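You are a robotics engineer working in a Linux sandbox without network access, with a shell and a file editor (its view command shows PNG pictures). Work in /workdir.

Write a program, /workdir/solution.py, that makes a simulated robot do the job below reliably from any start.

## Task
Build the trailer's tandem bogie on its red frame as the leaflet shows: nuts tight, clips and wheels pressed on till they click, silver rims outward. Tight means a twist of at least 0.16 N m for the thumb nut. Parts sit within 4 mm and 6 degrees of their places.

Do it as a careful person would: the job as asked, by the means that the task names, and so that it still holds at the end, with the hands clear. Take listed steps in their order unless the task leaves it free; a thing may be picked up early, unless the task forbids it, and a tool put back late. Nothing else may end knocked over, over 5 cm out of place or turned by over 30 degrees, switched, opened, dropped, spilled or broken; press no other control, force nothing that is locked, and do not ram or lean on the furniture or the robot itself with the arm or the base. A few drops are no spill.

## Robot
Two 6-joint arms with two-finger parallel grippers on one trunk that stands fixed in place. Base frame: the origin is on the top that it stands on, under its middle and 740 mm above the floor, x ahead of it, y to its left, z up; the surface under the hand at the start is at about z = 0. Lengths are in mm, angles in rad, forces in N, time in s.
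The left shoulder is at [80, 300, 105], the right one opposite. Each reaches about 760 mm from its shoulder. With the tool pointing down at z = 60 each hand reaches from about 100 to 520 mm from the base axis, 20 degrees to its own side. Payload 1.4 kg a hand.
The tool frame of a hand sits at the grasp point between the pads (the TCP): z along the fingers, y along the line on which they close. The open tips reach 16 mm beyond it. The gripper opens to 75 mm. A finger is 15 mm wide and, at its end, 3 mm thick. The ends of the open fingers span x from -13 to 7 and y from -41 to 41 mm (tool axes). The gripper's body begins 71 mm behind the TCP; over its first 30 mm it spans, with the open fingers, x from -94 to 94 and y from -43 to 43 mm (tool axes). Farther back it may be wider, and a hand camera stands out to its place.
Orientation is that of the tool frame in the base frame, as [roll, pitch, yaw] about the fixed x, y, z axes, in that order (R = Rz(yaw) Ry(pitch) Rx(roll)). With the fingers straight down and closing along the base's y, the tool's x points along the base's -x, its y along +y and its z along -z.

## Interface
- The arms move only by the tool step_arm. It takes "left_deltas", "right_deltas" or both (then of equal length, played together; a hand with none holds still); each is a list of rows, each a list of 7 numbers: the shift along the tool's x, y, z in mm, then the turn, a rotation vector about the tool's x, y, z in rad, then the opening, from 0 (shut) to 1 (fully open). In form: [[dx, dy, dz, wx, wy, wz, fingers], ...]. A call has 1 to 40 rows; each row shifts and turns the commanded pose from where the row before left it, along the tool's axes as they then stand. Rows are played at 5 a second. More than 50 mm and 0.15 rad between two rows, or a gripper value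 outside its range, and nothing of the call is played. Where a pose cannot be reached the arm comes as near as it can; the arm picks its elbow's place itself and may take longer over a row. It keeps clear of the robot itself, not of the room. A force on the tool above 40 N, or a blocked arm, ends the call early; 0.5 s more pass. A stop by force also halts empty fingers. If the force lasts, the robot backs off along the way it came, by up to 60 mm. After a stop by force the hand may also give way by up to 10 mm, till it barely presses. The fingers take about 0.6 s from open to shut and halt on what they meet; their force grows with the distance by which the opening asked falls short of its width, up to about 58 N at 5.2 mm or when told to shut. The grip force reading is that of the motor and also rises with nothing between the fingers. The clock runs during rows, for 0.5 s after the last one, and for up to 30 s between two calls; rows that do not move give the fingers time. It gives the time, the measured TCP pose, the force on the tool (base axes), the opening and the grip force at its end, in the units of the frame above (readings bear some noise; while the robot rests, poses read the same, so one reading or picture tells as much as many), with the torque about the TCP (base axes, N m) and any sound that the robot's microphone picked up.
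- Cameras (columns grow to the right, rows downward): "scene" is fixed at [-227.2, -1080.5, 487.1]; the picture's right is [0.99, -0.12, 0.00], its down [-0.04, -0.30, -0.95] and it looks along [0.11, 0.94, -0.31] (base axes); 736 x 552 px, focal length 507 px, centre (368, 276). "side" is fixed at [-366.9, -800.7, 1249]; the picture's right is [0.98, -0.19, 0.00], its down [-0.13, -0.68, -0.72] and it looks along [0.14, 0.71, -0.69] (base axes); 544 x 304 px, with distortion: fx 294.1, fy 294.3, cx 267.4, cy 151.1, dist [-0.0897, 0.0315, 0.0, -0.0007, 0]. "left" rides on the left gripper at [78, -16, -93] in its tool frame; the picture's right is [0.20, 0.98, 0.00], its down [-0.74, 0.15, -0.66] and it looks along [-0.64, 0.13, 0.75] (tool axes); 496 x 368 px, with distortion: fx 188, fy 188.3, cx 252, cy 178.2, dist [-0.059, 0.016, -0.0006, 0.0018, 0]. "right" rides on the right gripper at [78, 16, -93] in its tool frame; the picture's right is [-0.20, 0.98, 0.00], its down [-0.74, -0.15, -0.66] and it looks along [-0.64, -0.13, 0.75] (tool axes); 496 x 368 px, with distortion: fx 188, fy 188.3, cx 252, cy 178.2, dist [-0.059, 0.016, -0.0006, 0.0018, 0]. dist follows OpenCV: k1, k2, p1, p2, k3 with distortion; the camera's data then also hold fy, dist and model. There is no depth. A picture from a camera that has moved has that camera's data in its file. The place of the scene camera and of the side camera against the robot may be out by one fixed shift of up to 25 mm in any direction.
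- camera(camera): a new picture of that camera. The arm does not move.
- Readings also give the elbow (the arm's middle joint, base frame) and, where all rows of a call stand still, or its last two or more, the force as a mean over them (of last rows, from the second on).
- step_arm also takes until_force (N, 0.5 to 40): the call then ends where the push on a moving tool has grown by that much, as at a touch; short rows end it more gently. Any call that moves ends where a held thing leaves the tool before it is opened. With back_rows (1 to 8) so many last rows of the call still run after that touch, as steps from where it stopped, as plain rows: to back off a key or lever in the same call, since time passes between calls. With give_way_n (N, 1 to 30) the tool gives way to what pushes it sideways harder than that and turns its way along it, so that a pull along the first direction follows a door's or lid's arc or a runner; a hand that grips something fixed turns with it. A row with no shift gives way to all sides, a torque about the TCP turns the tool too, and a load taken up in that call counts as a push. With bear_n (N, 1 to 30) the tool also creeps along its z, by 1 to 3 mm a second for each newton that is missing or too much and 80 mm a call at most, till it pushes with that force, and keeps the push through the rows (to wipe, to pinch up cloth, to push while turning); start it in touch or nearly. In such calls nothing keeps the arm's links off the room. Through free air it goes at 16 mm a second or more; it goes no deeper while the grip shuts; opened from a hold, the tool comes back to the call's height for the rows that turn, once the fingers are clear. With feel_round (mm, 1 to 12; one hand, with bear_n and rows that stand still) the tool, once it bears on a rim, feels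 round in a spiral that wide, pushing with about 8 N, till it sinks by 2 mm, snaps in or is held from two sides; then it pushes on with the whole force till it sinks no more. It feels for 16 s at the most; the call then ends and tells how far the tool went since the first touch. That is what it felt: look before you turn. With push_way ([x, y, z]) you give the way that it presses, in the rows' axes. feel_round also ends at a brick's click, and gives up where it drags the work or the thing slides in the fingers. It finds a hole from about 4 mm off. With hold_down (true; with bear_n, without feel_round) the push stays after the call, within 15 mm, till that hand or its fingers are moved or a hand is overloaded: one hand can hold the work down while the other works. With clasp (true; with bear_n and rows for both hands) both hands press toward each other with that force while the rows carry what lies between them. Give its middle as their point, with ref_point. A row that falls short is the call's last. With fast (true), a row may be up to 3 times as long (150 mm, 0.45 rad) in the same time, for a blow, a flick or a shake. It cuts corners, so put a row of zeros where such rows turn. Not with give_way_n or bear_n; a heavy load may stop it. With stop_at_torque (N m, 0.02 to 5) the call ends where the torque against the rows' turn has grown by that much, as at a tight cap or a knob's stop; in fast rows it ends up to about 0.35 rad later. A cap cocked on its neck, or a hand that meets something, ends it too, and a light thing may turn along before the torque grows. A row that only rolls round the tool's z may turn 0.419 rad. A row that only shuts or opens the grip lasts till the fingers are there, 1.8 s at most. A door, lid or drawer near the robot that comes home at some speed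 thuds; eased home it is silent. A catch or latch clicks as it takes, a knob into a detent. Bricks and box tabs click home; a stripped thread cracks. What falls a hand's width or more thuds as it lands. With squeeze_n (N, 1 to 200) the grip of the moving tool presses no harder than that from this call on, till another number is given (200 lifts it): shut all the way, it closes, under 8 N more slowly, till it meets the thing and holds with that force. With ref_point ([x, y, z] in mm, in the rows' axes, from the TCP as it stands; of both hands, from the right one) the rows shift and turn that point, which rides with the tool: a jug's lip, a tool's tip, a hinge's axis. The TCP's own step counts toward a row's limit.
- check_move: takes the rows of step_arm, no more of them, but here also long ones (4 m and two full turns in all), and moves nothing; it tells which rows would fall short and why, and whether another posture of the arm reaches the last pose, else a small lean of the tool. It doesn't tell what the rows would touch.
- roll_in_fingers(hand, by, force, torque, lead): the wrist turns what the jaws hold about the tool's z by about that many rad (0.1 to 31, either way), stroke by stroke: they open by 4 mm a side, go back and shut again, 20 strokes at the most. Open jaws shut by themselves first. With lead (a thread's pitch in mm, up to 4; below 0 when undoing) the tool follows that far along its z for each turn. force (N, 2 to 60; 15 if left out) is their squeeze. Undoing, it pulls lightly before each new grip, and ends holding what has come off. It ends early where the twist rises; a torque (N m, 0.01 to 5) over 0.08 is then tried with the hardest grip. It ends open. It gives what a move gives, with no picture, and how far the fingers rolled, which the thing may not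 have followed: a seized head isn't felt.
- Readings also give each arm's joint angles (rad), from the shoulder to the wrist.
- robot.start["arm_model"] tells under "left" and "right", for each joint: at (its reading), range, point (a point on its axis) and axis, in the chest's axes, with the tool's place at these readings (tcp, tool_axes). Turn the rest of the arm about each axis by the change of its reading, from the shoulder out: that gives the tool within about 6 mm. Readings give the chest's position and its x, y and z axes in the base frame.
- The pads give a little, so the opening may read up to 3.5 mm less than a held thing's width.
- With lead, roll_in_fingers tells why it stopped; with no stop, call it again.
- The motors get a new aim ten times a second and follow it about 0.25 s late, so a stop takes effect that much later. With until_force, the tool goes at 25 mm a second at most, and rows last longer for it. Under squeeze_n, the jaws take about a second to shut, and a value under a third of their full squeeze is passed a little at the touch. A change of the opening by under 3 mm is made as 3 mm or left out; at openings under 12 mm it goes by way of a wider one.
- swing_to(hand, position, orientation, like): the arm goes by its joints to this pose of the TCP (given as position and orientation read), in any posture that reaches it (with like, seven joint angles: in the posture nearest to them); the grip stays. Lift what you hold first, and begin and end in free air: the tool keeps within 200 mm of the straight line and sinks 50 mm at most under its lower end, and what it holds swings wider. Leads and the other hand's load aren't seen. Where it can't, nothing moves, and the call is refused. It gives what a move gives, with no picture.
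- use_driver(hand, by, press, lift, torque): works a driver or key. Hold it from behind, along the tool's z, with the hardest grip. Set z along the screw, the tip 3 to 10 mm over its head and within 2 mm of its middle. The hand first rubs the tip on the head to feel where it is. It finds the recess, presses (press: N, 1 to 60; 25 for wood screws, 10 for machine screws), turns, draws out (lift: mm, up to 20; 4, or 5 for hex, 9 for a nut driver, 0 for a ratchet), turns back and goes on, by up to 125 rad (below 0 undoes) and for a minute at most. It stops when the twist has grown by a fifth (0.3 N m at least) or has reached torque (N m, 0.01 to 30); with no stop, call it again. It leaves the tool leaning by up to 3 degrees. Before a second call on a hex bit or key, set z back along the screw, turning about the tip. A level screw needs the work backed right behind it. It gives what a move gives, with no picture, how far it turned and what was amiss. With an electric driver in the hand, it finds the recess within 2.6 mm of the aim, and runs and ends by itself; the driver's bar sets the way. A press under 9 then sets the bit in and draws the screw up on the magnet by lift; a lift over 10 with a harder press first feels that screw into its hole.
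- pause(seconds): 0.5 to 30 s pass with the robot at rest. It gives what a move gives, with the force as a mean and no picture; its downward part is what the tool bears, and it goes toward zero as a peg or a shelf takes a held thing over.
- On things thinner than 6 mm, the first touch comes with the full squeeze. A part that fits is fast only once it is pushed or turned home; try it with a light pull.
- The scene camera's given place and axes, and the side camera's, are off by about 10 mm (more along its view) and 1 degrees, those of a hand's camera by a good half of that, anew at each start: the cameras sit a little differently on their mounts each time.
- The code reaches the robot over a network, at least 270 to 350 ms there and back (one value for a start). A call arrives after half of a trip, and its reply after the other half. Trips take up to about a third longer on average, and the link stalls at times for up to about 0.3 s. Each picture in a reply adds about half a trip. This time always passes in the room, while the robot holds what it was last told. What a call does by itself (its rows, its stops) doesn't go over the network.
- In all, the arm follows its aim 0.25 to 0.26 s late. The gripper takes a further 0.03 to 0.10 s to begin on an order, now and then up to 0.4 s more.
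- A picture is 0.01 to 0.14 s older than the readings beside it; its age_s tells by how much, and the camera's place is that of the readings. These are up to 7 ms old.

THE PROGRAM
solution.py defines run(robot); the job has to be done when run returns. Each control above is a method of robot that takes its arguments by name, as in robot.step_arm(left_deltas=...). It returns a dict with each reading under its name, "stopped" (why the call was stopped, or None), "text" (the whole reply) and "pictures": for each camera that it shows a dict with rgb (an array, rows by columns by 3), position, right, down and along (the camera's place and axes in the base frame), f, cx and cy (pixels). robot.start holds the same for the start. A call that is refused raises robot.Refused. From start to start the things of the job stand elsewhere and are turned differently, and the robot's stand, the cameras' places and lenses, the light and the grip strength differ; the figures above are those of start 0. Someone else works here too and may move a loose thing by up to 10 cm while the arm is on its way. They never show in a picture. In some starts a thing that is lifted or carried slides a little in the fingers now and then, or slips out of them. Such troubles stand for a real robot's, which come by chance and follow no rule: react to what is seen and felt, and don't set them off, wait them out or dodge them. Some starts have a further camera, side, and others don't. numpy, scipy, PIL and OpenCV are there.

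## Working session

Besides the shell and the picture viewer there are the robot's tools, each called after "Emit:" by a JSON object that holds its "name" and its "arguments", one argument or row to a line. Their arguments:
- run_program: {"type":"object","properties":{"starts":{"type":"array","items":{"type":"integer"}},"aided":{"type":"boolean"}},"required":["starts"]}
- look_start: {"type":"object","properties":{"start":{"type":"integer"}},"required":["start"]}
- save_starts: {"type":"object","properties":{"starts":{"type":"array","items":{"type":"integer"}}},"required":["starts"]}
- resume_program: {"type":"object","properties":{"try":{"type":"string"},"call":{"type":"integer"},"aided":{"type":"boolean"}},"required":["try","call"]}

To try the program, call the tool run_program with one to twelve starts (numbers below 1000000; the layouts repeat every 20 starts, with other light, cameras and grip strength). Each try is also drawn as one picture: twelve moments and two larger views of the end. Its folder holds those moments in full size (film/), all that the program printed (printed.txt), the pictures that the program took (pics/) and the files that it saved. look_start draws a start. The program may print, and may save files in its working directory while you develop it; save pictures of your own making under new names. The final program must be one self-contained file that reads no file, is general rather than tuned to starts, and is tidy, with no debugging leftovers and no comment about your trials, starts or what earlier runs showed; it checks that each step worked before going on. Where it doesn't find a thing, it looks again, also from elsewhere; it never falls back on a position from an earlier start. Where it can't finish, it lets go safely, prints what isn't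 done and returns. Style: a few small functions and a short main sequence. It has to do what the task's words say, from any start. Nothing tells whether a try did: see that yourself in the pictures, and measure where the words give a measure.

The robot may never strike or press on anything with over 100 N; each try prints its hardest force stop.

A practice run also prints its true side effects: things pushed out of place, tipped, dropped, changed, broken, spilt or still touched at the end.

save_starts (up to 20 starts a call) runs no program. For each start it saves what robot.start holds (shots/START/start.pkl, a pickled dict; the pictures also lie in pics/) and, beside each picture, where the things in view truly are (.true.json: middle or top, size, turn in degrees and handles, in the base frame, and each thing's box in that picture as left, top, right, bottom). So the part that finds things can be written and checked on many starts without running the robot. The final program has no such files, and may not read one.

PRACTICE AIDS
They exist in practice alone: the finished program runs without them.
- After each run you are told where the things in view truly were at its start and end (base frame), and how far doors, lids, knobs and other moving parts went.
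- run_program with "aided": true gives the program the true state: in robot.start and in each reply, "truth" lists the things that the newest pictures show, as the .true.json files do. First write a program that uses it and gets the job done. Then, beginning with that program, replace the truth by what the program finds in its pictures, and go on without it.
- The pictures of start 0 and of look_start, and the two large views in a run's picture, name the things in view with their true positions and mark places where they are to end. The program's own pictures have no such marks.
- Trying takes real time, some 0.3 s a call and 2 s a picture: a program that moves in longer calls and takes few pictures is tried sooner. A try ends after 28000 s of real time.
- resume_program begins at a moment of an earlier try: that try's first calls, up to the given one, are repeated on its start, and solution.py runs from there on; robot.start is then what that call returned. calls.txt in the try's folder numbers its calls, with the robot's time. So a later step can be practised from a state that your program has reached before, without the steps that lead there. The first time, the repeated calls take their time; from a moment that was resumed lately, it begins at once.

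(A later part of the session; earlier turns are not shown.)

```bash
cd /workdir/src; cat c_vision.py d_calibration.py
```

```text
# ---------------------------------------------------------------- pictures and shape fitting

def ramp(x, low, high):
    return np.clip((x - low) / (high - low), 0, 1)


def sample(image, uv, kind=cv2.INTER_CUBIC):
    return cv2.remap(image, uv.astype(np.float32), None, kind)


class View:
    """An undistorted picture of a hand camera, with how much each pixel looks like each paint."""
    SIZE = 544, 408

    def __init__(self, arm, picture, q, opening):
        self.arm, self.q, self.opening = arm, q, round(opening, 1)
        self.f, self.centre = picture["f"], np.array(self.SIZE) / 2
        K = [[self.f, 0, picture["cx"] - .5], [0, picture.get("fy", self.f), picture["cy"] - .5], [0, 0, 1]]
        plain = [[self.f, 0, self.centre[0]], [0, self.f, self.centre[1]], [0, 0, 1]]
        uv = cv2.initUndistortRectifyMap(np.array(K), np.array(picture.get("dist", np.zeros(5)), float), None,
                                         np.array(plain), self.SIZE, cv2.CV_32FC2)[0]
        self.rgb = sample(np.ascontiguousarray(picture["rgb"]), uv)
        self.inside = ((uv > 2) & (uv < np.array(picture["rgb"].shape[1::-1]) - 3)).all(-1)
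        self.inside[[0, -1]] = self.inside[:, [0, -1]] = False
        self.develop()

    def develop(self):
        """Takes over the arm's calibration."""
        self.pose = self.arm.tool(self.q) @ self.arm.mount
        bodies = [hull.points for hull in hand_shape(self.opening).hulls] + GRIPPER_BODY
        self.clear = self.inside & ~self.cover([apply(inv(self.arm.mount), body) for body in bodies], 2)
        self.read_paints()

    def cover(self, bodies, grow):
        """The pixels behind convex bodies that are given in the camera's frame."""
        mask = np.zeros(self.SIZE[::-1], np.uint8)
        for corners in bodies:
            cv2.fillConvexPoly(mask, cv2.convexHull(self.pixels(corners).round().astype(np.int32)), 1)
        return cv2.dilate(mask, np.ones((2 * grow + 1,) * 2)) > 0

    def read_paints(self):
        """Maps from -100 (unlike a paint) to 100, and of how tan the wood is; 0 where the picture doesn't tell."""
        log = np.log(cv2.GaussianBlur(self.rgb, (0, 0), .7).astype(np.float32) + 6)
        tones = np.stack([log[..., 1], log[..., 0] - log[..., 1], log[..., 1] - log[..., 2]])
        wood = self.clear & (abs(tones[1] - .17) < .13) & (abs(tones[2] - .34) < .2)
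        if wood.sum() > 5000:
            self.arm.wood.append(np.median(tones[:, wood], 1))
        usual = np.r_[self.arm.wood[-1][0], np.median(self.arm.wood, 0)[1:] - [.14, .25]].astype(np.float32)
        light, warm, yellow = tones - usual[:, None, None]
        tan, hue = (warm + yellow) / 2, warm / yellow.clip(.1)
        grey = ramp(tan, .14, .06)
        hole = ramp(cv2.morphologyEx(light, cv2.MORPH_BLACKHAT, np.ones((13, 13))), .4, .8) * ramp(light, -.2, -.6)
        dark = np.max([grey * ramp(light, -.15, -.45), ramp(light, -1, -1.4) * ramp(tan, .35, .2), hole], 0)
        maps = np.stack([ramp(warm, .45, .75) * ramp(hue, 1.8, 2.8),
                         dark,
                         grey,
                         grey * ramp(light, -.6, -.3),
                         ramp(yellow, .5, .8) * ramp(hue, .52, .42),
                         ramp(warm, .35, .5) * ramp(yellow, .45, .65) * ramp(hue, .42, .52)])
        self.maps = (maps * 200 - 100).astype(np.int8) * self.clear
        self.tan = np.where(self.clear & (tan > .11) & (tan < .45) & (light > -1.1), tan * 500, 0).astype(np.uint8)

    def pixels(self, points):
        """Where points given in the camera's frame show."""
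        return points[..., :2] * (self.f / np.maximum(points[..., 2:], 5)) + self.centre.astype(points.dtype)

    def cells(self, points):
        """The flat indices of those pixels; the picture's border for what is out of view."""
        u, v = np.moveaxis((self.pixels(points) + .5).astype(np.int32), -1, 0)
        return v.clip(0, self.SIZE[1] - 1) * self.SIZE[0] + u.clip(0, self.SIZE[0] - 1)


GRIPPER_BODY = [box((-75, -12), (-46, 46), (-150, -54))]


def sphere_points(n):
    z = 1 - (2 * np.arange(n) + 1) / n
    a = np.arange(n) * np.pi * (3 - 5 ** .5)
    return np.c_[np.sqrt(1 - z * z) * np.cos(a), np.sqrt(1 - z * z) * np.sin(a), z]


SIGHTS = sphere_points(400)
INNER, OUTER = 130, 70


@cache
def templates(shape):
    """For each line of sight: points that show the shape's paints, then points just around it."""
    points, paints = shape.skin()
    cell = shape.grain / 2
    size = int(2 * shape.radius / cell) + 12
    out = []
    for sight in SIGHTS:
        across = unit(np.cross(sight, [.6, .8, 0]))
        axes = np.array([across, np.cross(sight, across), sight])
        order = np.argsort(points @ sight)
        ij = (points[order] @ axes[:2].T / cell + size / 2).astype(int)
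        front = np.full((size, size), -1, np.float32)
        front[ij[:, 0], ij[:, 1]] = order
        body = cv2.morphologyEx((front >= 0).astype(np.uint8), cv2.MORPH_CLOSE, np.ones((2, 2))) | (front >= 0)
        front[paints[front.astype(int)] == ANY] = -1
        near = cv2.dilate(front, np.ones((7, 7)))
        inner, outer = front[front >= 0].astype(int), np.argwhere((near >= 0) & (body == 0))
        inner = inner[np.argsort(paints[inner], kind="stable")]
        weight = np.cumsum(np.bincount(paints[inner])[paints[inner]] ** -.45)
        inner = inner[np.searchsorted(weight, (np.arange(INNER) + .5) / INNER * weight[-1])]
        outer = outer[np.linspace(0, len(outer) - 1, OUTER).astype(int)]
        beside = near[outer[:, 0], outer[:, 1]].astype(int)
        around = np.c_[(outer + .5 - size / 2) * cell, points[beside] @ sight] @ axes
        out.append(np.c_[np.r_[points[inner], around], paints[np.r_[inner, beside]]])
    out = np.array(out, np.float32)
    return out[..., :3].copy(), out[..., 3].astype(np.int32) * np.prod(View.SIZE, dtype=np.int32)


def likeness(shape, poses, views):
    """For each pose, the sum over the views of how well the paints fit: 1 for a perfect one."""
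    weights = np.r_[np.full(INNER, .005 / INNER), np.full(OUTER, -.005 / OUTER)].astype(np.float32)
    total = 0
    for view, (member, offset) in itertools.product(views, shape.members):
        points, layers = templates(member)
        M = (inv(view.pose) @ poses @ offset).astype(np.float32)
        sight = (place(inv(M)) @ SIGHTS.T).argmax(-1)
        total = total + view.maps.ravel()[layers[sight] + view.cells(apply(M, points[sight]))] @ weights * member.grain
    return total / sum(member.grain for member, _ in shape.members)


def climb(shape, T, views, spread, rounds=7, count=120):
    """The pose near T with the best likeness, by a cloud of poses that draws together."""
    mean, root = np.zeros(6), np.diag(spread)
    for _ in range(rounds):
        x = mean + RNG.standard_normal((count, len(root))) @ root
        best = x[np.argsort(-likeness(shape, nudge(T, x), views))[:count // 8]]
        root = np.linalg.qr(np.r_[(best - best.mean(0)) * np.sqrt(.75 / len(best)), root * .5], "r")
        mean = best.mean(0)
    return nudge(T, mean)


def outline(shape, T, view, screens):
    """The shape's visible edge points: place in the camera's frame, pixel, outward normal, weight."""
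    M = inv(view.pose) @ T
    eye, e = place(inv(M)), shape.edges
    sight = unit(eye - e[:, :3])
    first, second = (e[:, 6:9] * sight).sum(1), (e[:, 9:12] * sight).sum(1)
    rim = first * second < 0
    crease = ((e[:, 6:9] * e[:, 9:12]).sum(1) < .6) & (np.minimum(first, second) > .1)
    groove = (e[:, 12] == GROOVE) & (first > .3) & (length(eye - e[:, :3]) < 150)
    keep = (rim | crease | groove) & view.clear.ravel()[view.cells(apply(M, e[:, :3]))]
    for other, pose in [(shape, T), *screens]:
        A = inv(pose)
        keep[keep] = ~other.hides(place(A @ view.pose), apply(A @ T, e[keep, :3]), .15 if pose is T else -.5)
    e = e[keep]
    points = apply(M, e[:, :3])
    uv = view.pixels(points)
    along, out = (view.pixels(points + d @ M[:3, :3].T * .01) - uv for d in (e[:, 3:6], e[:, 6:9] + e[:, 9:12]))
    normal = unit(along[:, ::-1] * [-1, 1])
    normal *= np.where((normal * out).sum(1) < 0, -1, 1)[:, None]
    return points, uv, normal, np.minimum(length(along) * 100, 3), e[:, 12].astype(int), rim[keep]


def edge_offsets(view, uv, normal, paint, rim, reach):
    """How far along its normal the likeliest edge in the picture lies from each point, and how clear it is."""
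    s = np.arange(-reach - 1.5, reach + 1.6, .5)
    at = uv[:, None] + s[:, None] * normal[:, None]
    side = (normal[:, ::-1] * [-.7, .7])[:, None]
    image = view.rgb.astype(np.float32)
    colour = sample(image, at) + sample(image, at + side) + sample(image, at - side)
    slope = length(colour[:, 3:] - colour[:, :-3]) / 4.5
    dip = gaussian_filter1d(colour[:, 1:-2] + colour[:, 2:-1], 1.6, axis=1, order=2).sum(-1).clip(0)
    slope = np.where((paint == GROOVE)[:, None], dip / 2, slope)
    s = (s[4:-1] + s[1:-4]) / 2
    before, here, after = slope[:, :-2], slope[:, 1:-1], slope[:, 2:]
    merit = np.sqrt(here) * (here > before) * (here >= after) * np.exp(-(s / reach) ** 2)
    u, v = np.moveaxis((at + .5).astype(int), -1, 0)
    fits = view.maps[paint.clip(0, ANY - 1)[:, None], v.clip(0, view.SIZE[1] - 1), u.clip(0, view.SIZE[0] - 1)]
    within, beyond = fits[:, :-5] / 200 + .5, fits[:, 5:] / 200 + .5
    merit *= np.where((paint >= ANY)[:, None], 1, (.3 + within) * np.where(rim[:, None], 1.4 - beyond, 1))
    pick = np.arange(len(uv)), merit.argmax(1)
    a, b, c = before[pick], here[pick], after[pick]
    return s[pick[1]] + .25 * (a - c) / np.minimum(a - 2 * b + c, -1e-6), ramp(b, 2, 10) * (merit[pick] > 0)


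def edge_terms(shape, T, view, reach, screens=()):
    """The normal equations for a nudge of T towards the picture's edges; edge length found, and expected."""
    points, uv, normal, weight, paint, rim = outline(shape, T, view, screens)
    if len(uv) < 6:
        return np.zeros((6, 6)), np.zeros(6), 0, 0
    offset, clearness = edge_offsets(view, uv, normal, paint, rim, reach)
    pull = np.c_[normal, -(normal * points[:, :2]).sum(1) / points[:, 2]] * view.f / points[:, 2:] @ view.pose[:3, :3].T
    J = np.c_[pull, np.cross(apply(view.pose, points) - place(T), pull)]
    w = weight * clearness / (1 + (4 * offset / reach) ** 2) ** 2
    return J.T @ (J * w[:, None]), J.T @ (w * offset), weight @ (clearness * np.exp(-(offset / 1.2) ** 2)), weight.sum()


def refine(sightings, T, doubt, expected=None, reaches=(5, 4, 3, 2, 2), screens=()):
    """Fits a pose to the edges in (shape, view) pairs, loosely held at the expected pose by its six doubts.

    Returns the pose, the share of the edges that was found, and what the pictures alone tell of the pose."""
    expected = T if expected is None else expected
    for reach in reaches:
        H, g, found, total = map(sum, zip(*[edge_terms(shape, T, view, reach, screens) for shape, view in sightings]))
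        back = difference(expected, T)
        hold = 1 / (np.square(doubt) + back ** 2 / 4)
        T = nudge(T, np.linalg.solve(H + np.diag(hold), g + hold * back))
    return T, found / max(total, 10), H


def best_fit(sightings, starts, doubt, expected, screens=(), toll=.02):
    """The best fit from several starts, and its share; straying from the expected pose costs a toll."""
    fits = [refine(sightings, T, doubt, expected, (4, 3, 2, 2, 2), screens)[:2] for T in starts]
    return max(fits, key=lambda fit: fit[1] - toll * length(difference(fit[0], expected) / doubts(1, 5)))
# ---------------------------------------------------------------- calibration

class Mechanism:
    """Where an arm and its camera truly are, for the joint angles that its readings mean."""

    def __init__(self, side):
        self.side, self.sign = side, 1 if side == "left" else -1
        self.shoulder = shift([60, 300 * self.sign, 105])
        self.mount = shift([78, -16 * self.sign, -93]) @ turn(Z, (90 - 11.7 * self.sign) * DEG) @ turn(X, -41.08 * DEG)
        self.pan, self.wood = None, [np.array([4.8, .14, .25])]
        self.adjust(np.zeros(12))

    def adjust(self, errors):
        """Takes the errors of the six joints' zeros and of the shoulder's pose."""
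        self.errors, self.base = errors, self.shoulder @ twist(errors[6:])

    def tool(self, q):
        return self.base @ forward(q + self.errors[:6])

    def joints(self, T):
        return inverse(inv(self.base) @ T) - self.errors[:6]

    def read_joints(self, reply):
        """The joint angles as the motors read them, and less the play of the first joint and the sag of the wrist."""
        T = shift(reply[self.side + "_position"])
        T[:3, :3] = Rotation.from_euler("xyz", reply[self.side + "_orientation"]).as_matrix()
        q = inverse(inv(self.shoulder) @ T)
        self.pan = q[0] if self.pan is None else np.clip(self.pan, q[0] - .11 * DEG, q[0] + .11 * DEG)
        pitch = q[1:4].sum()
        sag = np.array([0, 0, .65 * np.sin(pitch), .3 * np.sin(q[4]) * np.cos(pitch), 0]) * DEG
        return q, np.r_[self.pan, q[1:] + sag]


def measure_fingers(arm, views):
    """The tool's pose as the camera sees it by the fingers, and what the pictures tell of it."""
    for view in views:
        view.pose, view.clear = np.eye(4), view.inside
        view.read_paints()
    sightings = [(hand_shape(view.opening), view) for view in views]
    starts = shift(box(*[np.arange(-10, 11, 5)] * 2, (-8, 0, 8))) @ inv(arm.mount)
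    fits = [refine(sightings[:3], T, doubts(20, .1), reaches=(8, 8, 5, 3)) for T in starts]
    T, _, H = refine(sightings, max(fits, key=lambda fit: fit[1])[0], doubts(20, 1), reaches=(4, 3, 2, 2, 2))
    return T, H


def whitener(H, floor):
    """Scales a pose's error by how well a fit with these normal equations, or at best the floor, knows it."""
    spread = np.linalg.inv(H + np.eye(6) * 1e-6) * 1.5 + np.diag(np.square(floor))
    return np.linalg.inv(np.linalg.cholesky(spread))


def solve_arms(arms, fingers, fits, frame):
    """Adjusts the arms and their cameras until the fits of the frame agree; returns the frame's pose."""
    nominal = [Mechanism(arm.side).mount for arm in arms]
    limits = np.tile(np.r_[np.full(6, 2.5 * DEG), doubts(6, .8), doubts(6, .6)], len(arms))
    groups = [[(view.q, inv(view.pose) @ T, T, whitener(H, doubts(.3, .1)), view.pose)
               for view, T, H in fits if view.arm is arm] for arm in arms]

    def residuals(x):
        pose = nudge(frame, [x[0], x[1], 0, 0, 0, x[2]])
        out = [x[3:] / limits]
        for arm, own, mount, (tips, H), group in zip(arms, x[3:].reshape(-1, 18), nominal, fingers, groups):
            arm.adjust(own[:12])
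            arm.mount = mount @ twist(own[12:])
            out.append(whitener(H * .05, doubts(.1, .05)) @ difference(inv(arm.mount), tips))
            if group:
                q, _, T, W, camera = map(np.array, zip(*group))
                miss = (W @ difference(camera @ inv(arm.tool(q) @ arm.mount) @ pose, T)[..., None])[..., 0]
                out.append((miss / (1 + (miss ** 2).sum(1, keepdims=True) / 15) ** .35).ravel())
        return np.concatenate(out)

    start = np.concatenate([np.zeros(3)] + [np.r_[a.errors, untwist(inv(m) @ a.mount)] for a, m in zip(arms, nominal)])
    x = least_squares(residuals, start, x_scale=np.r_[5, 5, .02, limits], max_nfev=25).x
    residuals(x)
    return nudge(frame, [x[0], x[1], 0, 0, 0, x[2]])


def find_frame(views):
    """The frame's rough pose on the table."""
    x, y, yaw = box(np.arange(130, 540, 15), np.arange(-240, 200, 15), np.arange(0, 180, 12) * DEG).T
    poses = lying(x, y, yaw)
    best = np.argsort(-likeness(FRAME, poses, views[::2]))[:3]
    found = np.array([climb(FRAME, T, views, doubts((10, 10, 0), (0, 0, 6)), 4, 64) for T in poses[best]])
    return found[likeness(FRAME, found, views).argmax()]


def calibrate(arms, views):
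    """Calibrates both arms from their views of their own fingers and of the frame; returns the frame's pose."""
    fingers = [measure_fingers(arm, [view for view in views if view.arm is arm]) for arm in arms]
    for arm, (tips, _) in zip(arms, fingers):
        arm.mount = inv(tips)
    for view in views:
        view.develop()
    frame = find_frame(views)
    for spread in (doubts(20, 4), doubts(6, 1), None):
        fits = []
        for view in views:
            T = frame if spread is None else climb(FRAME, frame, [view], spread, 9)
            T, share, H = refine([(FRAME, view)], T, doubts(10, 3), reaches=(5, 4, 3, 2, 2))
            if share > .4 and likeness(FRAME, T[None], [view])[0] > .15:
                fits.append((view, T, H))
        frame = solve_arms(arms, fingers, fits, frame)
        for view in views:
            view.develop()
    return frame
```

```bash
cd /workdir/src; cat e_finding.py f_heights.py g_motion.py
```

```text
# ---------------------------------------------------------------- finding the parts

class Part:
    def __init__(self, kind, pose, quality=1):
        self.kind, self.pose, self.quality = kind, pose, quality
        self.seat = self.bound = None
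        self.seen_by, self.silver, self.tries, self.fast, self.checked = [], 0, 0, False, False


def bottom(shape, T):
    return apply(T, shape.corners)[..., 2].min(-1)


def upright(kind, T):
    """For a round part that doesn't lie flat, the same pose with its y axis as steep as it gets."""
    return T @ turn(Z, np.arctan2(-T[2, 0], T[2, 1])) if kind.round and abs(T[2, 2]) < .9 else T


def levelled(kind, T):
    """The nearest pose in which the part stands square on the table."""
    T = upright(kind, T)
    k = abs(T[2, :3]).argmax()
    axis = np.cross(T[:3, k] * np.sign(T[2, k]), Z)
    T = nudge(T, np.r_[0, 0, 0, unit(axis) * np.arcsin(length(axis))])
    return shift(-bottom(kind.shape, T) * Z) @ T


def views_of(point, views, screens, most):
    """The nearest views that show a point."""
    seeing = [view for view in views if view.clear.ravel()[view.cells(apply(inv(view.pose), [point]))[0]]
              and not any(shape.hides(place(inv(T) @ view.pose), apply(inv(T), [point]))[0] for shape, T in screens)]
    far = np.array([length(place(view.pose) - point) for view in seeing])
    return [seeing[k] for k in np.argsort(far)[:most] if far[k] < 2 * far.min()]


def fit_pose(kind, T, views, screens, leaning):
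    """Fits a loose part's pose from near T, square on its support or free to lean."""
    level = levelled(kind, T)
    T = upright(kind, T) if leaning else shift(place(T) - place(level)) @ level
    doubt = doubts((9, 9, 2), (6, 6, 20) if leaning else (.01, .01, 20))
    T, share, _ = refine([(kind.shape, view) for view in views], T, doubt, level, (4, 3, 2, 2), screens)
    colour = max(likeness(kind.shape, T[None], views)[0] / len(views), 0)
    T = upright(kind, T)
    usual = (.94 if leaning else 1) * (1 if kind.round or T[2, 2] > .7 else .92)
    usual *= 1 - .3 * ramp(max(-440 - T[1, 3], T[1, 3] - 560, 100 - T[0, 3]), 0, 50)
    return Part(kind, T, share ** .6 * colour ** .4 * usual * ramp(bottom(kind.shape, T), -12, -4))


def polish(part, views, screens):
    """Fits a part again from poses round its own, lest the fit rest on wrong edges."""
    for size in (3, 1.5):
        starts = nudge(part.pose, RNG.standard_normal((8, 6)) * doubts((size, size, size / 2), (0, 0, size)))
        part = surest([part, *(fit_pose(part.kind, T, views, screens, False) for T in starts)])
    return part


def surest(parts):
    return max(parts, key=lambda part: part.quality)


def best_guess(kind, rests, point, spread, views, lean=0):
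    """The pose near a point, resting in one of the given ways, in which the paints fit best; and how well."""
    count = 150 if kind.shape.radius < 20 and not lean else 600
    poses = turn(Y, RNG.uniform(-lean, lean, count)) @ np.array(rests)[RNG.integers(len(rests), size=count)]
    x, y = (point[:2] + RNG.uniform(-spread, spread, (count, 2))).T
    poses = lying(x, y, RNG.uniform(0, 2 * np.pi, count), RNG.choice([0, 0, 8], count) - bottom(kind.shape, poses)) @ poses
    T = poses[likeness(kind.shape, poses, views[:4]).argmax()]
    step = np.clip(spread / 3, 2, 8)
    T = climb(kind.shape, T, views, doubts((step, step, 3), (10 * lean, 10 * lean, 10)), 7, 64)
    return T, likeness(kind.shape, T[None], views)[0] / len(views)


def examine(kind, point, views, screens, spread, guesses=()):
    """The best fit of a part that lies in any pose near a point."""
    guesses = [*guesses, *(best_guess(kind, [rest], point, spread, views)[0] for rest in kind.rests)]
    square = [fit_pose(kind, T, views, screens, False) for T in guesses]
    guesses = [part.pose for part in square] + [best_guess(kind, kind.rests, point, spread, views, 1)[0] for _ in range(2)]
    guesses = [climb(kind.shape, T, views, doubts(2 + kind.shape.radius / 25, (16, 16, 5)), 9, 96) for T in guesses]
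    return surest(square + [fit_pose(kind, T, views, screens, True) for T in guesses])


SEARCHED = np.stack(np.meshgrid(np.arange(50., 700, 4), np.arange(-560., 640, 4), [0], indexing="ij"), -1)[:, :, 0]


def hot_spots(kind, views, others, most):
    """Where on the table, known parts aside, the views agree on a patch of the part's paint."""
    points = (SEARCHED + (place(levelled(kind, kind.rests[0])) + 3 * Z)).astype(np.float32)
    total, weight = 0, 1e-6
    for view in views:
        seen = apply(inv(view.pose).astype(np.float32), points)
        cells = view.cells(seen)
        w = view.clear.ravel()[cells] / (seen ** 2).sum(-1)
        total, weight = total + w * (view.maps[kind.paint].ravel()[cells] + 100.) / 200, weight + w
    blur = np.ptp(kind.shape.corners, axis=0).min() / 12 + .5
    share = total / weight * (above(widened(stamp([(s, T) for s, T in others if s is not FRAME]), 4), SEARCHED) == 0)
    evidence = cv2.GaussianBlur(share, (0, 0), blur) - cv2.GaussianBlur(share, (0, 0), 4 * blur)
    reach = int(kind.shape.radius / 8) * 2 + 3
    peaks = (evidence == cv2.dilate(evidence, np.ones((reach, reach)))) & (evidence > .04)
    return points[peaks][np.argsort(-evidence[peaks])][:most].astype(float)


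def find_parts(kind, views, others, most):
    """The parts of a kind that the views show, the surest first; others are the (shape, pose) of known things."""
    screens = [(shape, T) for shape, T in others if shape.radius > 40]
    rough = []
    for point in hot_spots(kind, views, others, 30):
        seeing = views_of(point, views, screens, 6)
        for _ in range(2 if len(seeing) > 1 else 0):
            rough.append(Part(kind, *best_guess(kind, kind.rests, point, kind.shape.radius * .55, seeing)))
    found = []
    for part in distinct(rough, others, .2)[:most + 4]:
        seeing = views_of(place(part.pose), views, screens, 8)
        found += [examine(kind, place(part.pose), seeing, screens, kind.shape.radius / 5)] if seeing else []
    return distinct([part for part in found if bottom(kind.shape, part.pose) < 30], others, .33)[:most]


def distinct(parts, others, least):
    """Those parts of some quality that lie neither in a known thing nor in a surer part."""
    kept = []
    for part in sorted(parts, key=lambda part: -part.quality):
        shape, taken = part.kind.shape, others + [(other.kind.shape, other.pose) for other in kept]
        if part.quality > least and not any(overlap(shape, part.pose, *other) for other in taken):
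            kept.append(part)
    return kept


def overlap(shape, T, other, pose):
    """Whether a good part of one body lies within another."""
    if length(place(T) - place(pose)) < min(shape.radius, other.radius) / 2:
        return True
    return (other.depth(apply(inv(pose) @ T, shape.skin(400)[0])) > -1.5).mean() > .2


HUB, TYRE = lathe((9, 13), (13, 13), (17, 13), sides=16), lathe((27, 13), (31, 13))


def shine(T, view, screens):
    """A picture's evidence that the hub on a wheel's +z side is the silver one, by how it stands out from the tyre."""
    facing, tones = unit(place(inv(T) @ view.pose))[2], []
    for points in apply(T, HUB), apply(T, TYRE):
        cells = view.cells(apply(inv(view.pose), points))
        seen = view.clear.ravel()[cells] & (points[:, 2] > min(T[2, 3] - 24, 24))
        for shape, pose in screens:
            seen &= ~shape.hides(place(inv(pose) @ view.pose), apply(inv(pose), points), -3)
        if seen.sum() < 25:
            return 0
        tones.append(np.log(view.rgb.reshape(-1, 3)[cells[seen]].mean(1) + 6))
    contrast = np.percentile(tones[0], 80) - np.median(tones[1])
    return ramp(facing, .25, .55) * np.clip(contrast - min(.1 + 1.05 * facing, .8), -.4, .4)


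def turn_silver_up(part, views, screens):
    """Turns a wheel's pose so that its z points out of the silver rim, by these views and, less so, by earlier ones."""
    evidence = sum(shine(part.pose, view, screens) - shine(part.pose @ FLIP, view, screens) for view in views)
    log("shine", round(evidence, 2), round(part.silver, 2), show(part.pose))  #D
    evidence += min(part.silver, 1) * .6
    part.pose, part.silver = part.pose if evidence >= 0 else part.pose @ FLIP, abs(evidence)
# ---------------------------------------------------------------- what stands in the way

MAP_CORNER, MAP_SIZE = np.array([-200, -720]), (1000, 1440)
LEVELS = np.array([0, 6, 12, 20, 28, 40, 55, 75, 100, 130, 170, 255], np.uint8)
BOARD = 10
CLEARANCE = 14


def carve(views):
    """A map of heights by the millimetre: the lowest level through which the views see wood, or a board's."""
    ground = np.dstack([np.moveaxis(np.mgrid[2:MAP_SIZE[0]:4, 2:MAP_SIZE[1]:4], 0, -1) + MAP_CORNER,
                        np.zeros(np.array(MAP_SIZE) // 4)]).astype(np.float32)
    votes, voters = np.zeros((2,) + LEVELS.shape + ground.shape[:2])
    votes[-1], tan = 2, 0
    for view in views:
        wood = cv2.erode(view.tan, np.ones((3, 3))).ravel()
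        for k in np.flatnonzero(LEVELS < place(view.pose)[2] - 40):
            seen = apply((inv(view.pose) @ shift(LEVELS[k] * Z)).astype(np.float32), ground)
            cells = view.cells(seen)
            near = view.clear.ravel()[cells] & (seen[..., 2] > 20) & ((seen ** 2).sum(-1) < 520 ** 2)
            voters[k] += near
            votes[k] += near & (wood[cells] > 0)
            tan = tan + wood[cells] * near * float(k == 1)
    tan = (tan / votes[1].clip(1)).astype(np.uint8)
    boards = (cv2.medianBlur(tan, 3) > cv2.medianBlur(np.maximum(tan, 85), 51) + 18.) * np.uint8(BOARD)
    boards = cv2.morphologyEx(boards, cv2.MORPH_OPEN, np.ones((7, 7)))
    heights = np.maximum(LEVELS[(votes >= np.maximum(2, .4 * voters)).argmax(0)], boards)
    return cv2.resize(cv2.medianBlur(heights, 3), MAP_SIZE[::-1], interpolation=cv2.INTER_NEAREST)


def open_up(heights):
    """What shows no wood left of the table is the floor; at the back it is the leaflet, which leans away."""
    bare = (heights[100 - MAP_CORNER[0]:600 - MAP_CORNER[0]] == 0).mean(0) > .5
    heights[:, np.flatnonzero(bare).max(initial=1100) - 12:] = 0
    back = heights[470 - MAP_CORNER[0]:, -340 - MAP_CORNER[1]:340 - MAP_CORNER[1]]
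    tall = cv2.morphologyEx((back > 90).astype(np.uint8), cv2.MORPH_CLOSE, np.ones((5, 61)))
    depth = np.maximum.accumulate(cv2.morphologyEx(tall, cv2.MORPH_OPEN, np.ones((5, 61)))).cumsum(0)
    back[depth > 0] = (8 + 2.1 * depth[depth > 0]).clip(0, 255)


def stamp(things):
    """The map of the heights of (shape, pose) pairs."""
    heights = np.zeros(MAP_SIZE, np.uint8)
    solids = [apply(T, hull.points) for shape, T in things for hull in shape.hulls]
    for corners in sorted(solids, key=lambda corners: corners[:, 2].max()):
        rim = cv2.convexHull(((corners[:, :2] - MAP_CORNER)[:, ::-1] * 16).astype(np.int32))
        cv2.fillConvexPoly(heights, rim, round(np.clip(corners[:, 2].max(), 1, 255)), shift=4)
    return heights


def widened(heights, by):
    return cv2.dilate(heights, np.ones((2 * by + 1,) * 2))


def above(heights, points):
    """How far each point lies above a map."""
    i, j = np.moveaxis((points[..., :2] + (.5 - MAP_CORNER).astype(points.dtype)).astype(np.int32), -1, 0)
    return points[..., 2] - heights[i.clip(0, MAP_SIZE[0] - 1), j.clip(0, MAP_SIZE[1] - 1)]


class Room:
    """The heights of the known things, and of everything with a small and with a wide margin."""

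    def __init__(self, terrain, things):
        self.known = stamp(things)
        self.near = widened(np.maximum(terrain, self.known), 2)
        self.wide = widened(self.near, 10)

    def crowding(self, tools, opening):
        """By how much the fingers must stay above these tool poses, and what the closeness of things costs."""
        tools = tools.astype(np.float32)
        fingers = apply(tools, np.concatenate([finger_points(opening), finger_points(opening + CLEARANCE)], -2))
        lift = (1 - above(self.known, fingers)).max(-1).clip(0)
        close = (-above(self.near, fingers).min(-1) - lift).clip(0)
        body = apply(tools, BODY_POINTS)
        tight = (12 - above(self.wide, body).min(-1) - lift).clip(0)
        return lift, np.where(above(self.known, body).min(-1) + lift > 3, close / 2.5 + tight / 4, np.inf)
# ---------------------------------------------------------------- moving

class Trouble(Exception):
    """A step didn't work."""


STIFFNESS = np.array([80, 80, 80, 10, 10, 10]) * 1000
PLAY = np.array([.25, .72, .6, .5, .47, .36]) * DEG
PARKED = np.array([[60, -300, 0], [40, -230, 360]])
POLE = (0 * Z, np.array([-84, 0, 400]), 43), (0 * Z, 42 * Z, 78)
HAND_CORNERS = np.array([(x, y * s, z) for x, y, z in ((-77, 44, -68), (-2, 51, -76), (0, 43, 0), (-44, 0, -172))
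                         for s in (-1, 1)])
RISES = np.array([0, 2, 6, 12, 20, 30, 45, 60, 80, 100, 125])


def subdivided(path):
    """The joint angles along a path, near enough to one another for a row each."""
    out = [path[:1]]
    for a, b in zip(path, path[1:]):
        poses = forward(np.linspace(a, b, 9))
        steps = 8 * untwist(inv(poses[:-1]) @ poses[1:])
        rows = max(length(steps[:, :3]).max() / 35, length(steps[:, 3:]).max() / .14, abs(b - a).max() / .14)
        out.append(np.linspace(a, b, int(rows) + 2)[1:])
    return np.concatenate(out)


class Arm(Mechanism):
    """One arm of the robot. Friction leaves each joint behind its aim, so the aim leads by the joint's play."""

    def __init__(self, robot, side):
        super().__init__(side)
        self.robot, self.fingers, self.sounds = robot, WIDEST, ""
        self.part = self.held = self.grasp = None
        self.note(robot.start)
        self.aim = self.read

    @property
    def pose(self):
        return self.tool(self.q)

    def note(self, reply):
        self.read, self.q = self.read_joints(reply)
        self.opening, self.force, self.torque = (reply[f"{self.side}_{key}"] for key in ("opening", "force", "wrist_torque"))
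        self.sounds += str(reply.get("heard", ""))

    def command(self, aims, **options):
        """Takes the motors' aim through these joint angles."""
        aims = np.clip(aims, LOWER + .015, UPPER - .015)
        poses = forward(subdivided(np.array([self.aim, *aims])))
        rows = np.c_[untwist(inv(poses[:-1]) @ poses[1:]), np.full(len(poses) - 1, self.fingers / WIDEST)]
        for k in range(0, len(rows), 40):
            try:
                reply = self.robot.step_arm(**{self.side + "_deltas": rows[k:k + 40].tolist()}, **options)
            except self.robot.Refused as refusal:
                raise Trouble(refusal)
            self.note(reply)
            if reply["stopped"] or "out of reach" in reply["text"] or "now the measured" in reply["text"]:
                self.aim = self.read
                raise Trouble(reply["stopped"] or "the arm fell short")
        self.aim = aims[-1]

    def follow(self, path, **options):
        """Takes the joints through these angles."""
        lead, aims = self.aim - self.read, []
        for before, q in zip([self.q, *path], path):
            way = np.sign(q - before)
            sag = lead - lead.clip(-1.3 * PLAY, 1.3 * PLAY)
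            moving = sag + way * np.maximum(way * (lead - sag), .75 * PLAY)
            lead = np.where(abs(q - before) > .07 * DEG, moving, sag + .7 * (lead - sag))
            aims.append(q + self.read - self.q + lead)
        self.command(aims, **options)

    def relax(self):
        """Stops pressing."""
        self.command(np.linspace(self.aim, self.read, 4)[1:])

    def grip(self, opening, squeeze=200):
        self.fingers = min(opening, WIDEST)
        self.command([self.aim], squeeze_n=squeeze)

    def look(self):
        reply = self.robot.camera(camera=self.side)
        self.sounds += str(reply.get("heard", ""))
        keep_picture(self, reply)  #D
        return View(self, reply["pictures"][self.side], self.q, self.opening)

    def solved(self, T):
        q = self.joints(T)
        if (leeway(q) < 0).any():
            raise Trouble("a pose is out of reach")
        return q

    def settle(self, T, within=.8, tries=6):
        """Corrects till the pads are where a tool pose puts them."""
        for _ in range(tries):
            miss = difference(self.pose @ shift(PAD), T @ shift(PAD))
            if length(miss[:3]) < within and length(miss[3:]) < within * DEG:
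                break
            self.follow([self.solved(T)])
        log("settle", _, miss[:3], miss[3:] / DEG, level=2)  #D

    def creep(self, T, way, step):
        """Goes straight along a direction to a tool pose, by small steps till it stalls; returns what is left."""
        left = [np.inf] * 3 + [(place(T) - place(self.pose)) @ way]
        while left[-1] > .7 and left[-1] < left[-4] - 1:
            self.follow([self.solved(shift(-way * max(left[-1] - step, 0)) @ T)])
            left.append((place(T) - place(self.pose)) @ way)
            log("creep", round(left[-1], 1), difference(self.pose, T)[:3] + way * left[-1], self.force, level=3)  #D
        return left[-1]

    def press(self, force, point):
        """Pushes with a point of the tool by a force that grows, stays a while and goes again."""
        rates = place((self.tool(self.q + np.eye(6) * 1e-4) - self.pose) @ shift(point)) * 1e4
        self.command(self.read + np.outer([.2, .4, .55, .7, .8, .9, 1, 1, 1, 1, .7, .4, .15, 0], rates @ force / STIFFNESS))

    def folding(self, q):
        """The cost of the hand's coming near its own arm, the parked one or the camera's pole."""
        poses = [self.base @ T for T in chain(q + self.errors[:6])]
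        points = apply(poses[-1], np.r_[HAND_CORNERS, [place(self.mount) - 21 * Z]])
        shoulder, elbow = place(poses[1])[..., None, :], place(poses[2])[..., None, :]
        rods = [(shoulder, elbow, 66), (shoulder * [1, 1, 0], shoulder - 35 * Z, 87), (*PARKED * [1, self.sign, 1], 90), *POLE]
        gap = np.min([to_segment(points, a, b) - radius for a, b, radius in rods], 0).min(-1)
        return ((12 - gap).clip(0) / 4) ** 2 + 8 * ramp(q[..., 2], 120 * DEG, 126 * DEG) * ramp(q[..., 3], 72 * DEG, 79 * DEG)

    def strain(self, tools, rise=30):
        """What it costs to take these tool poses and to rise from them; infinite out of reach."""
        q = self.joints(tools)
        margin = np.minimum(leeway(q), leeway(self.joints(shift(rise * Z) @ tools)))
        cost = 4 * ramp(margin, 18 * DEG, 3 * DEG) ** 2 + 6 * (1 + tools[..., 2, 2]) + self.folding(q)
        return np.where(margin > 3 * DEG, cost + 4 * ramp(-self.sign * tools[..., 1, 3], 60, 260), np.inf)

    def extent(self):
        """Points on the hand and on what it holds, in the tool frame."""
        load = [apply(self.held, self.part.kind.shape.skin(150)[0])] if self.part else []
        return np.concatenate([finger_points(max(self.opening, self.fingers))[::2], BODY_POINTS, *load]).astype(np.float32)

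    def riser(self, room, T):
        """The joint angles straight up from a tool pose, till the hand is clear or the arm reaches no higher."""
        needed = 20 - above(room.wide, apply(T, self.extent())).min()
        q = self.joints(shift(RISES[:np.searchsorted(RISES, needed) + 1, None] * Z) @ T)
        return q[np.cumprod(leeway(q) > 2 * DEG) > 0]

    def route(self, room, end):
        """A way by the joints, bent upward as far as the room asks."""
        bends = -abs(RNG.standard_normal((48, 2, 6))) * [0, 1, 1, 1, 0, 0] * np.linspace(0, .5, 48)[:, None, None]
        corners = np.linspace(self.q, end, 7)[[0, 1, 5, 6]] + np.pad(bends, ((0, 0), (1, 1), (0, 0)))
        corners[:, 1:3] = corners[:, 1:3].clip(LOWER + .06, UPPER - .06)
        q = np.concatenate([np.linspace(corners[:, k], corners[:, k + 1], n, axis=1) for k, n in enumerate((9, 26, 9))], 1)
        lack = (20 - above(room.wide, apply(self.tool(q).astype(np.float32), self.extent())).min(-1)).clip(0)
        trouble = lack + self.folding(q)
        cost = trouble.mean(1) + trouble.max(1) / 4 + abs(np.diff(corners, axis=1)).sum((1, 2)) / 2
        log("route", cost.argmin(), lack[cost.argmin()].max().round(), level=2 if lack[cost.argmin()].max() < 15 else 1)  #D
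        return corners[cost.argmin(), 1:]

    def rise(self, room):
        path = self.riser(room, self.pose)[1:]
        if len(path):
            self.follow(path)

    def travel(self, room, T, opening=None):
        """Goes straight up, over everything, and straight down to a tool pose."""
        self.solved(T)
        self.rise(room)
        self.fingers = self.fingers if opening is None else min(opening, WIDEST)
        down = np.r_[[self.joints(T)], self.riser(room, T)[1:]][::-1]
        self.follow([*self.route(room, down[0]), *down[1:]])
```

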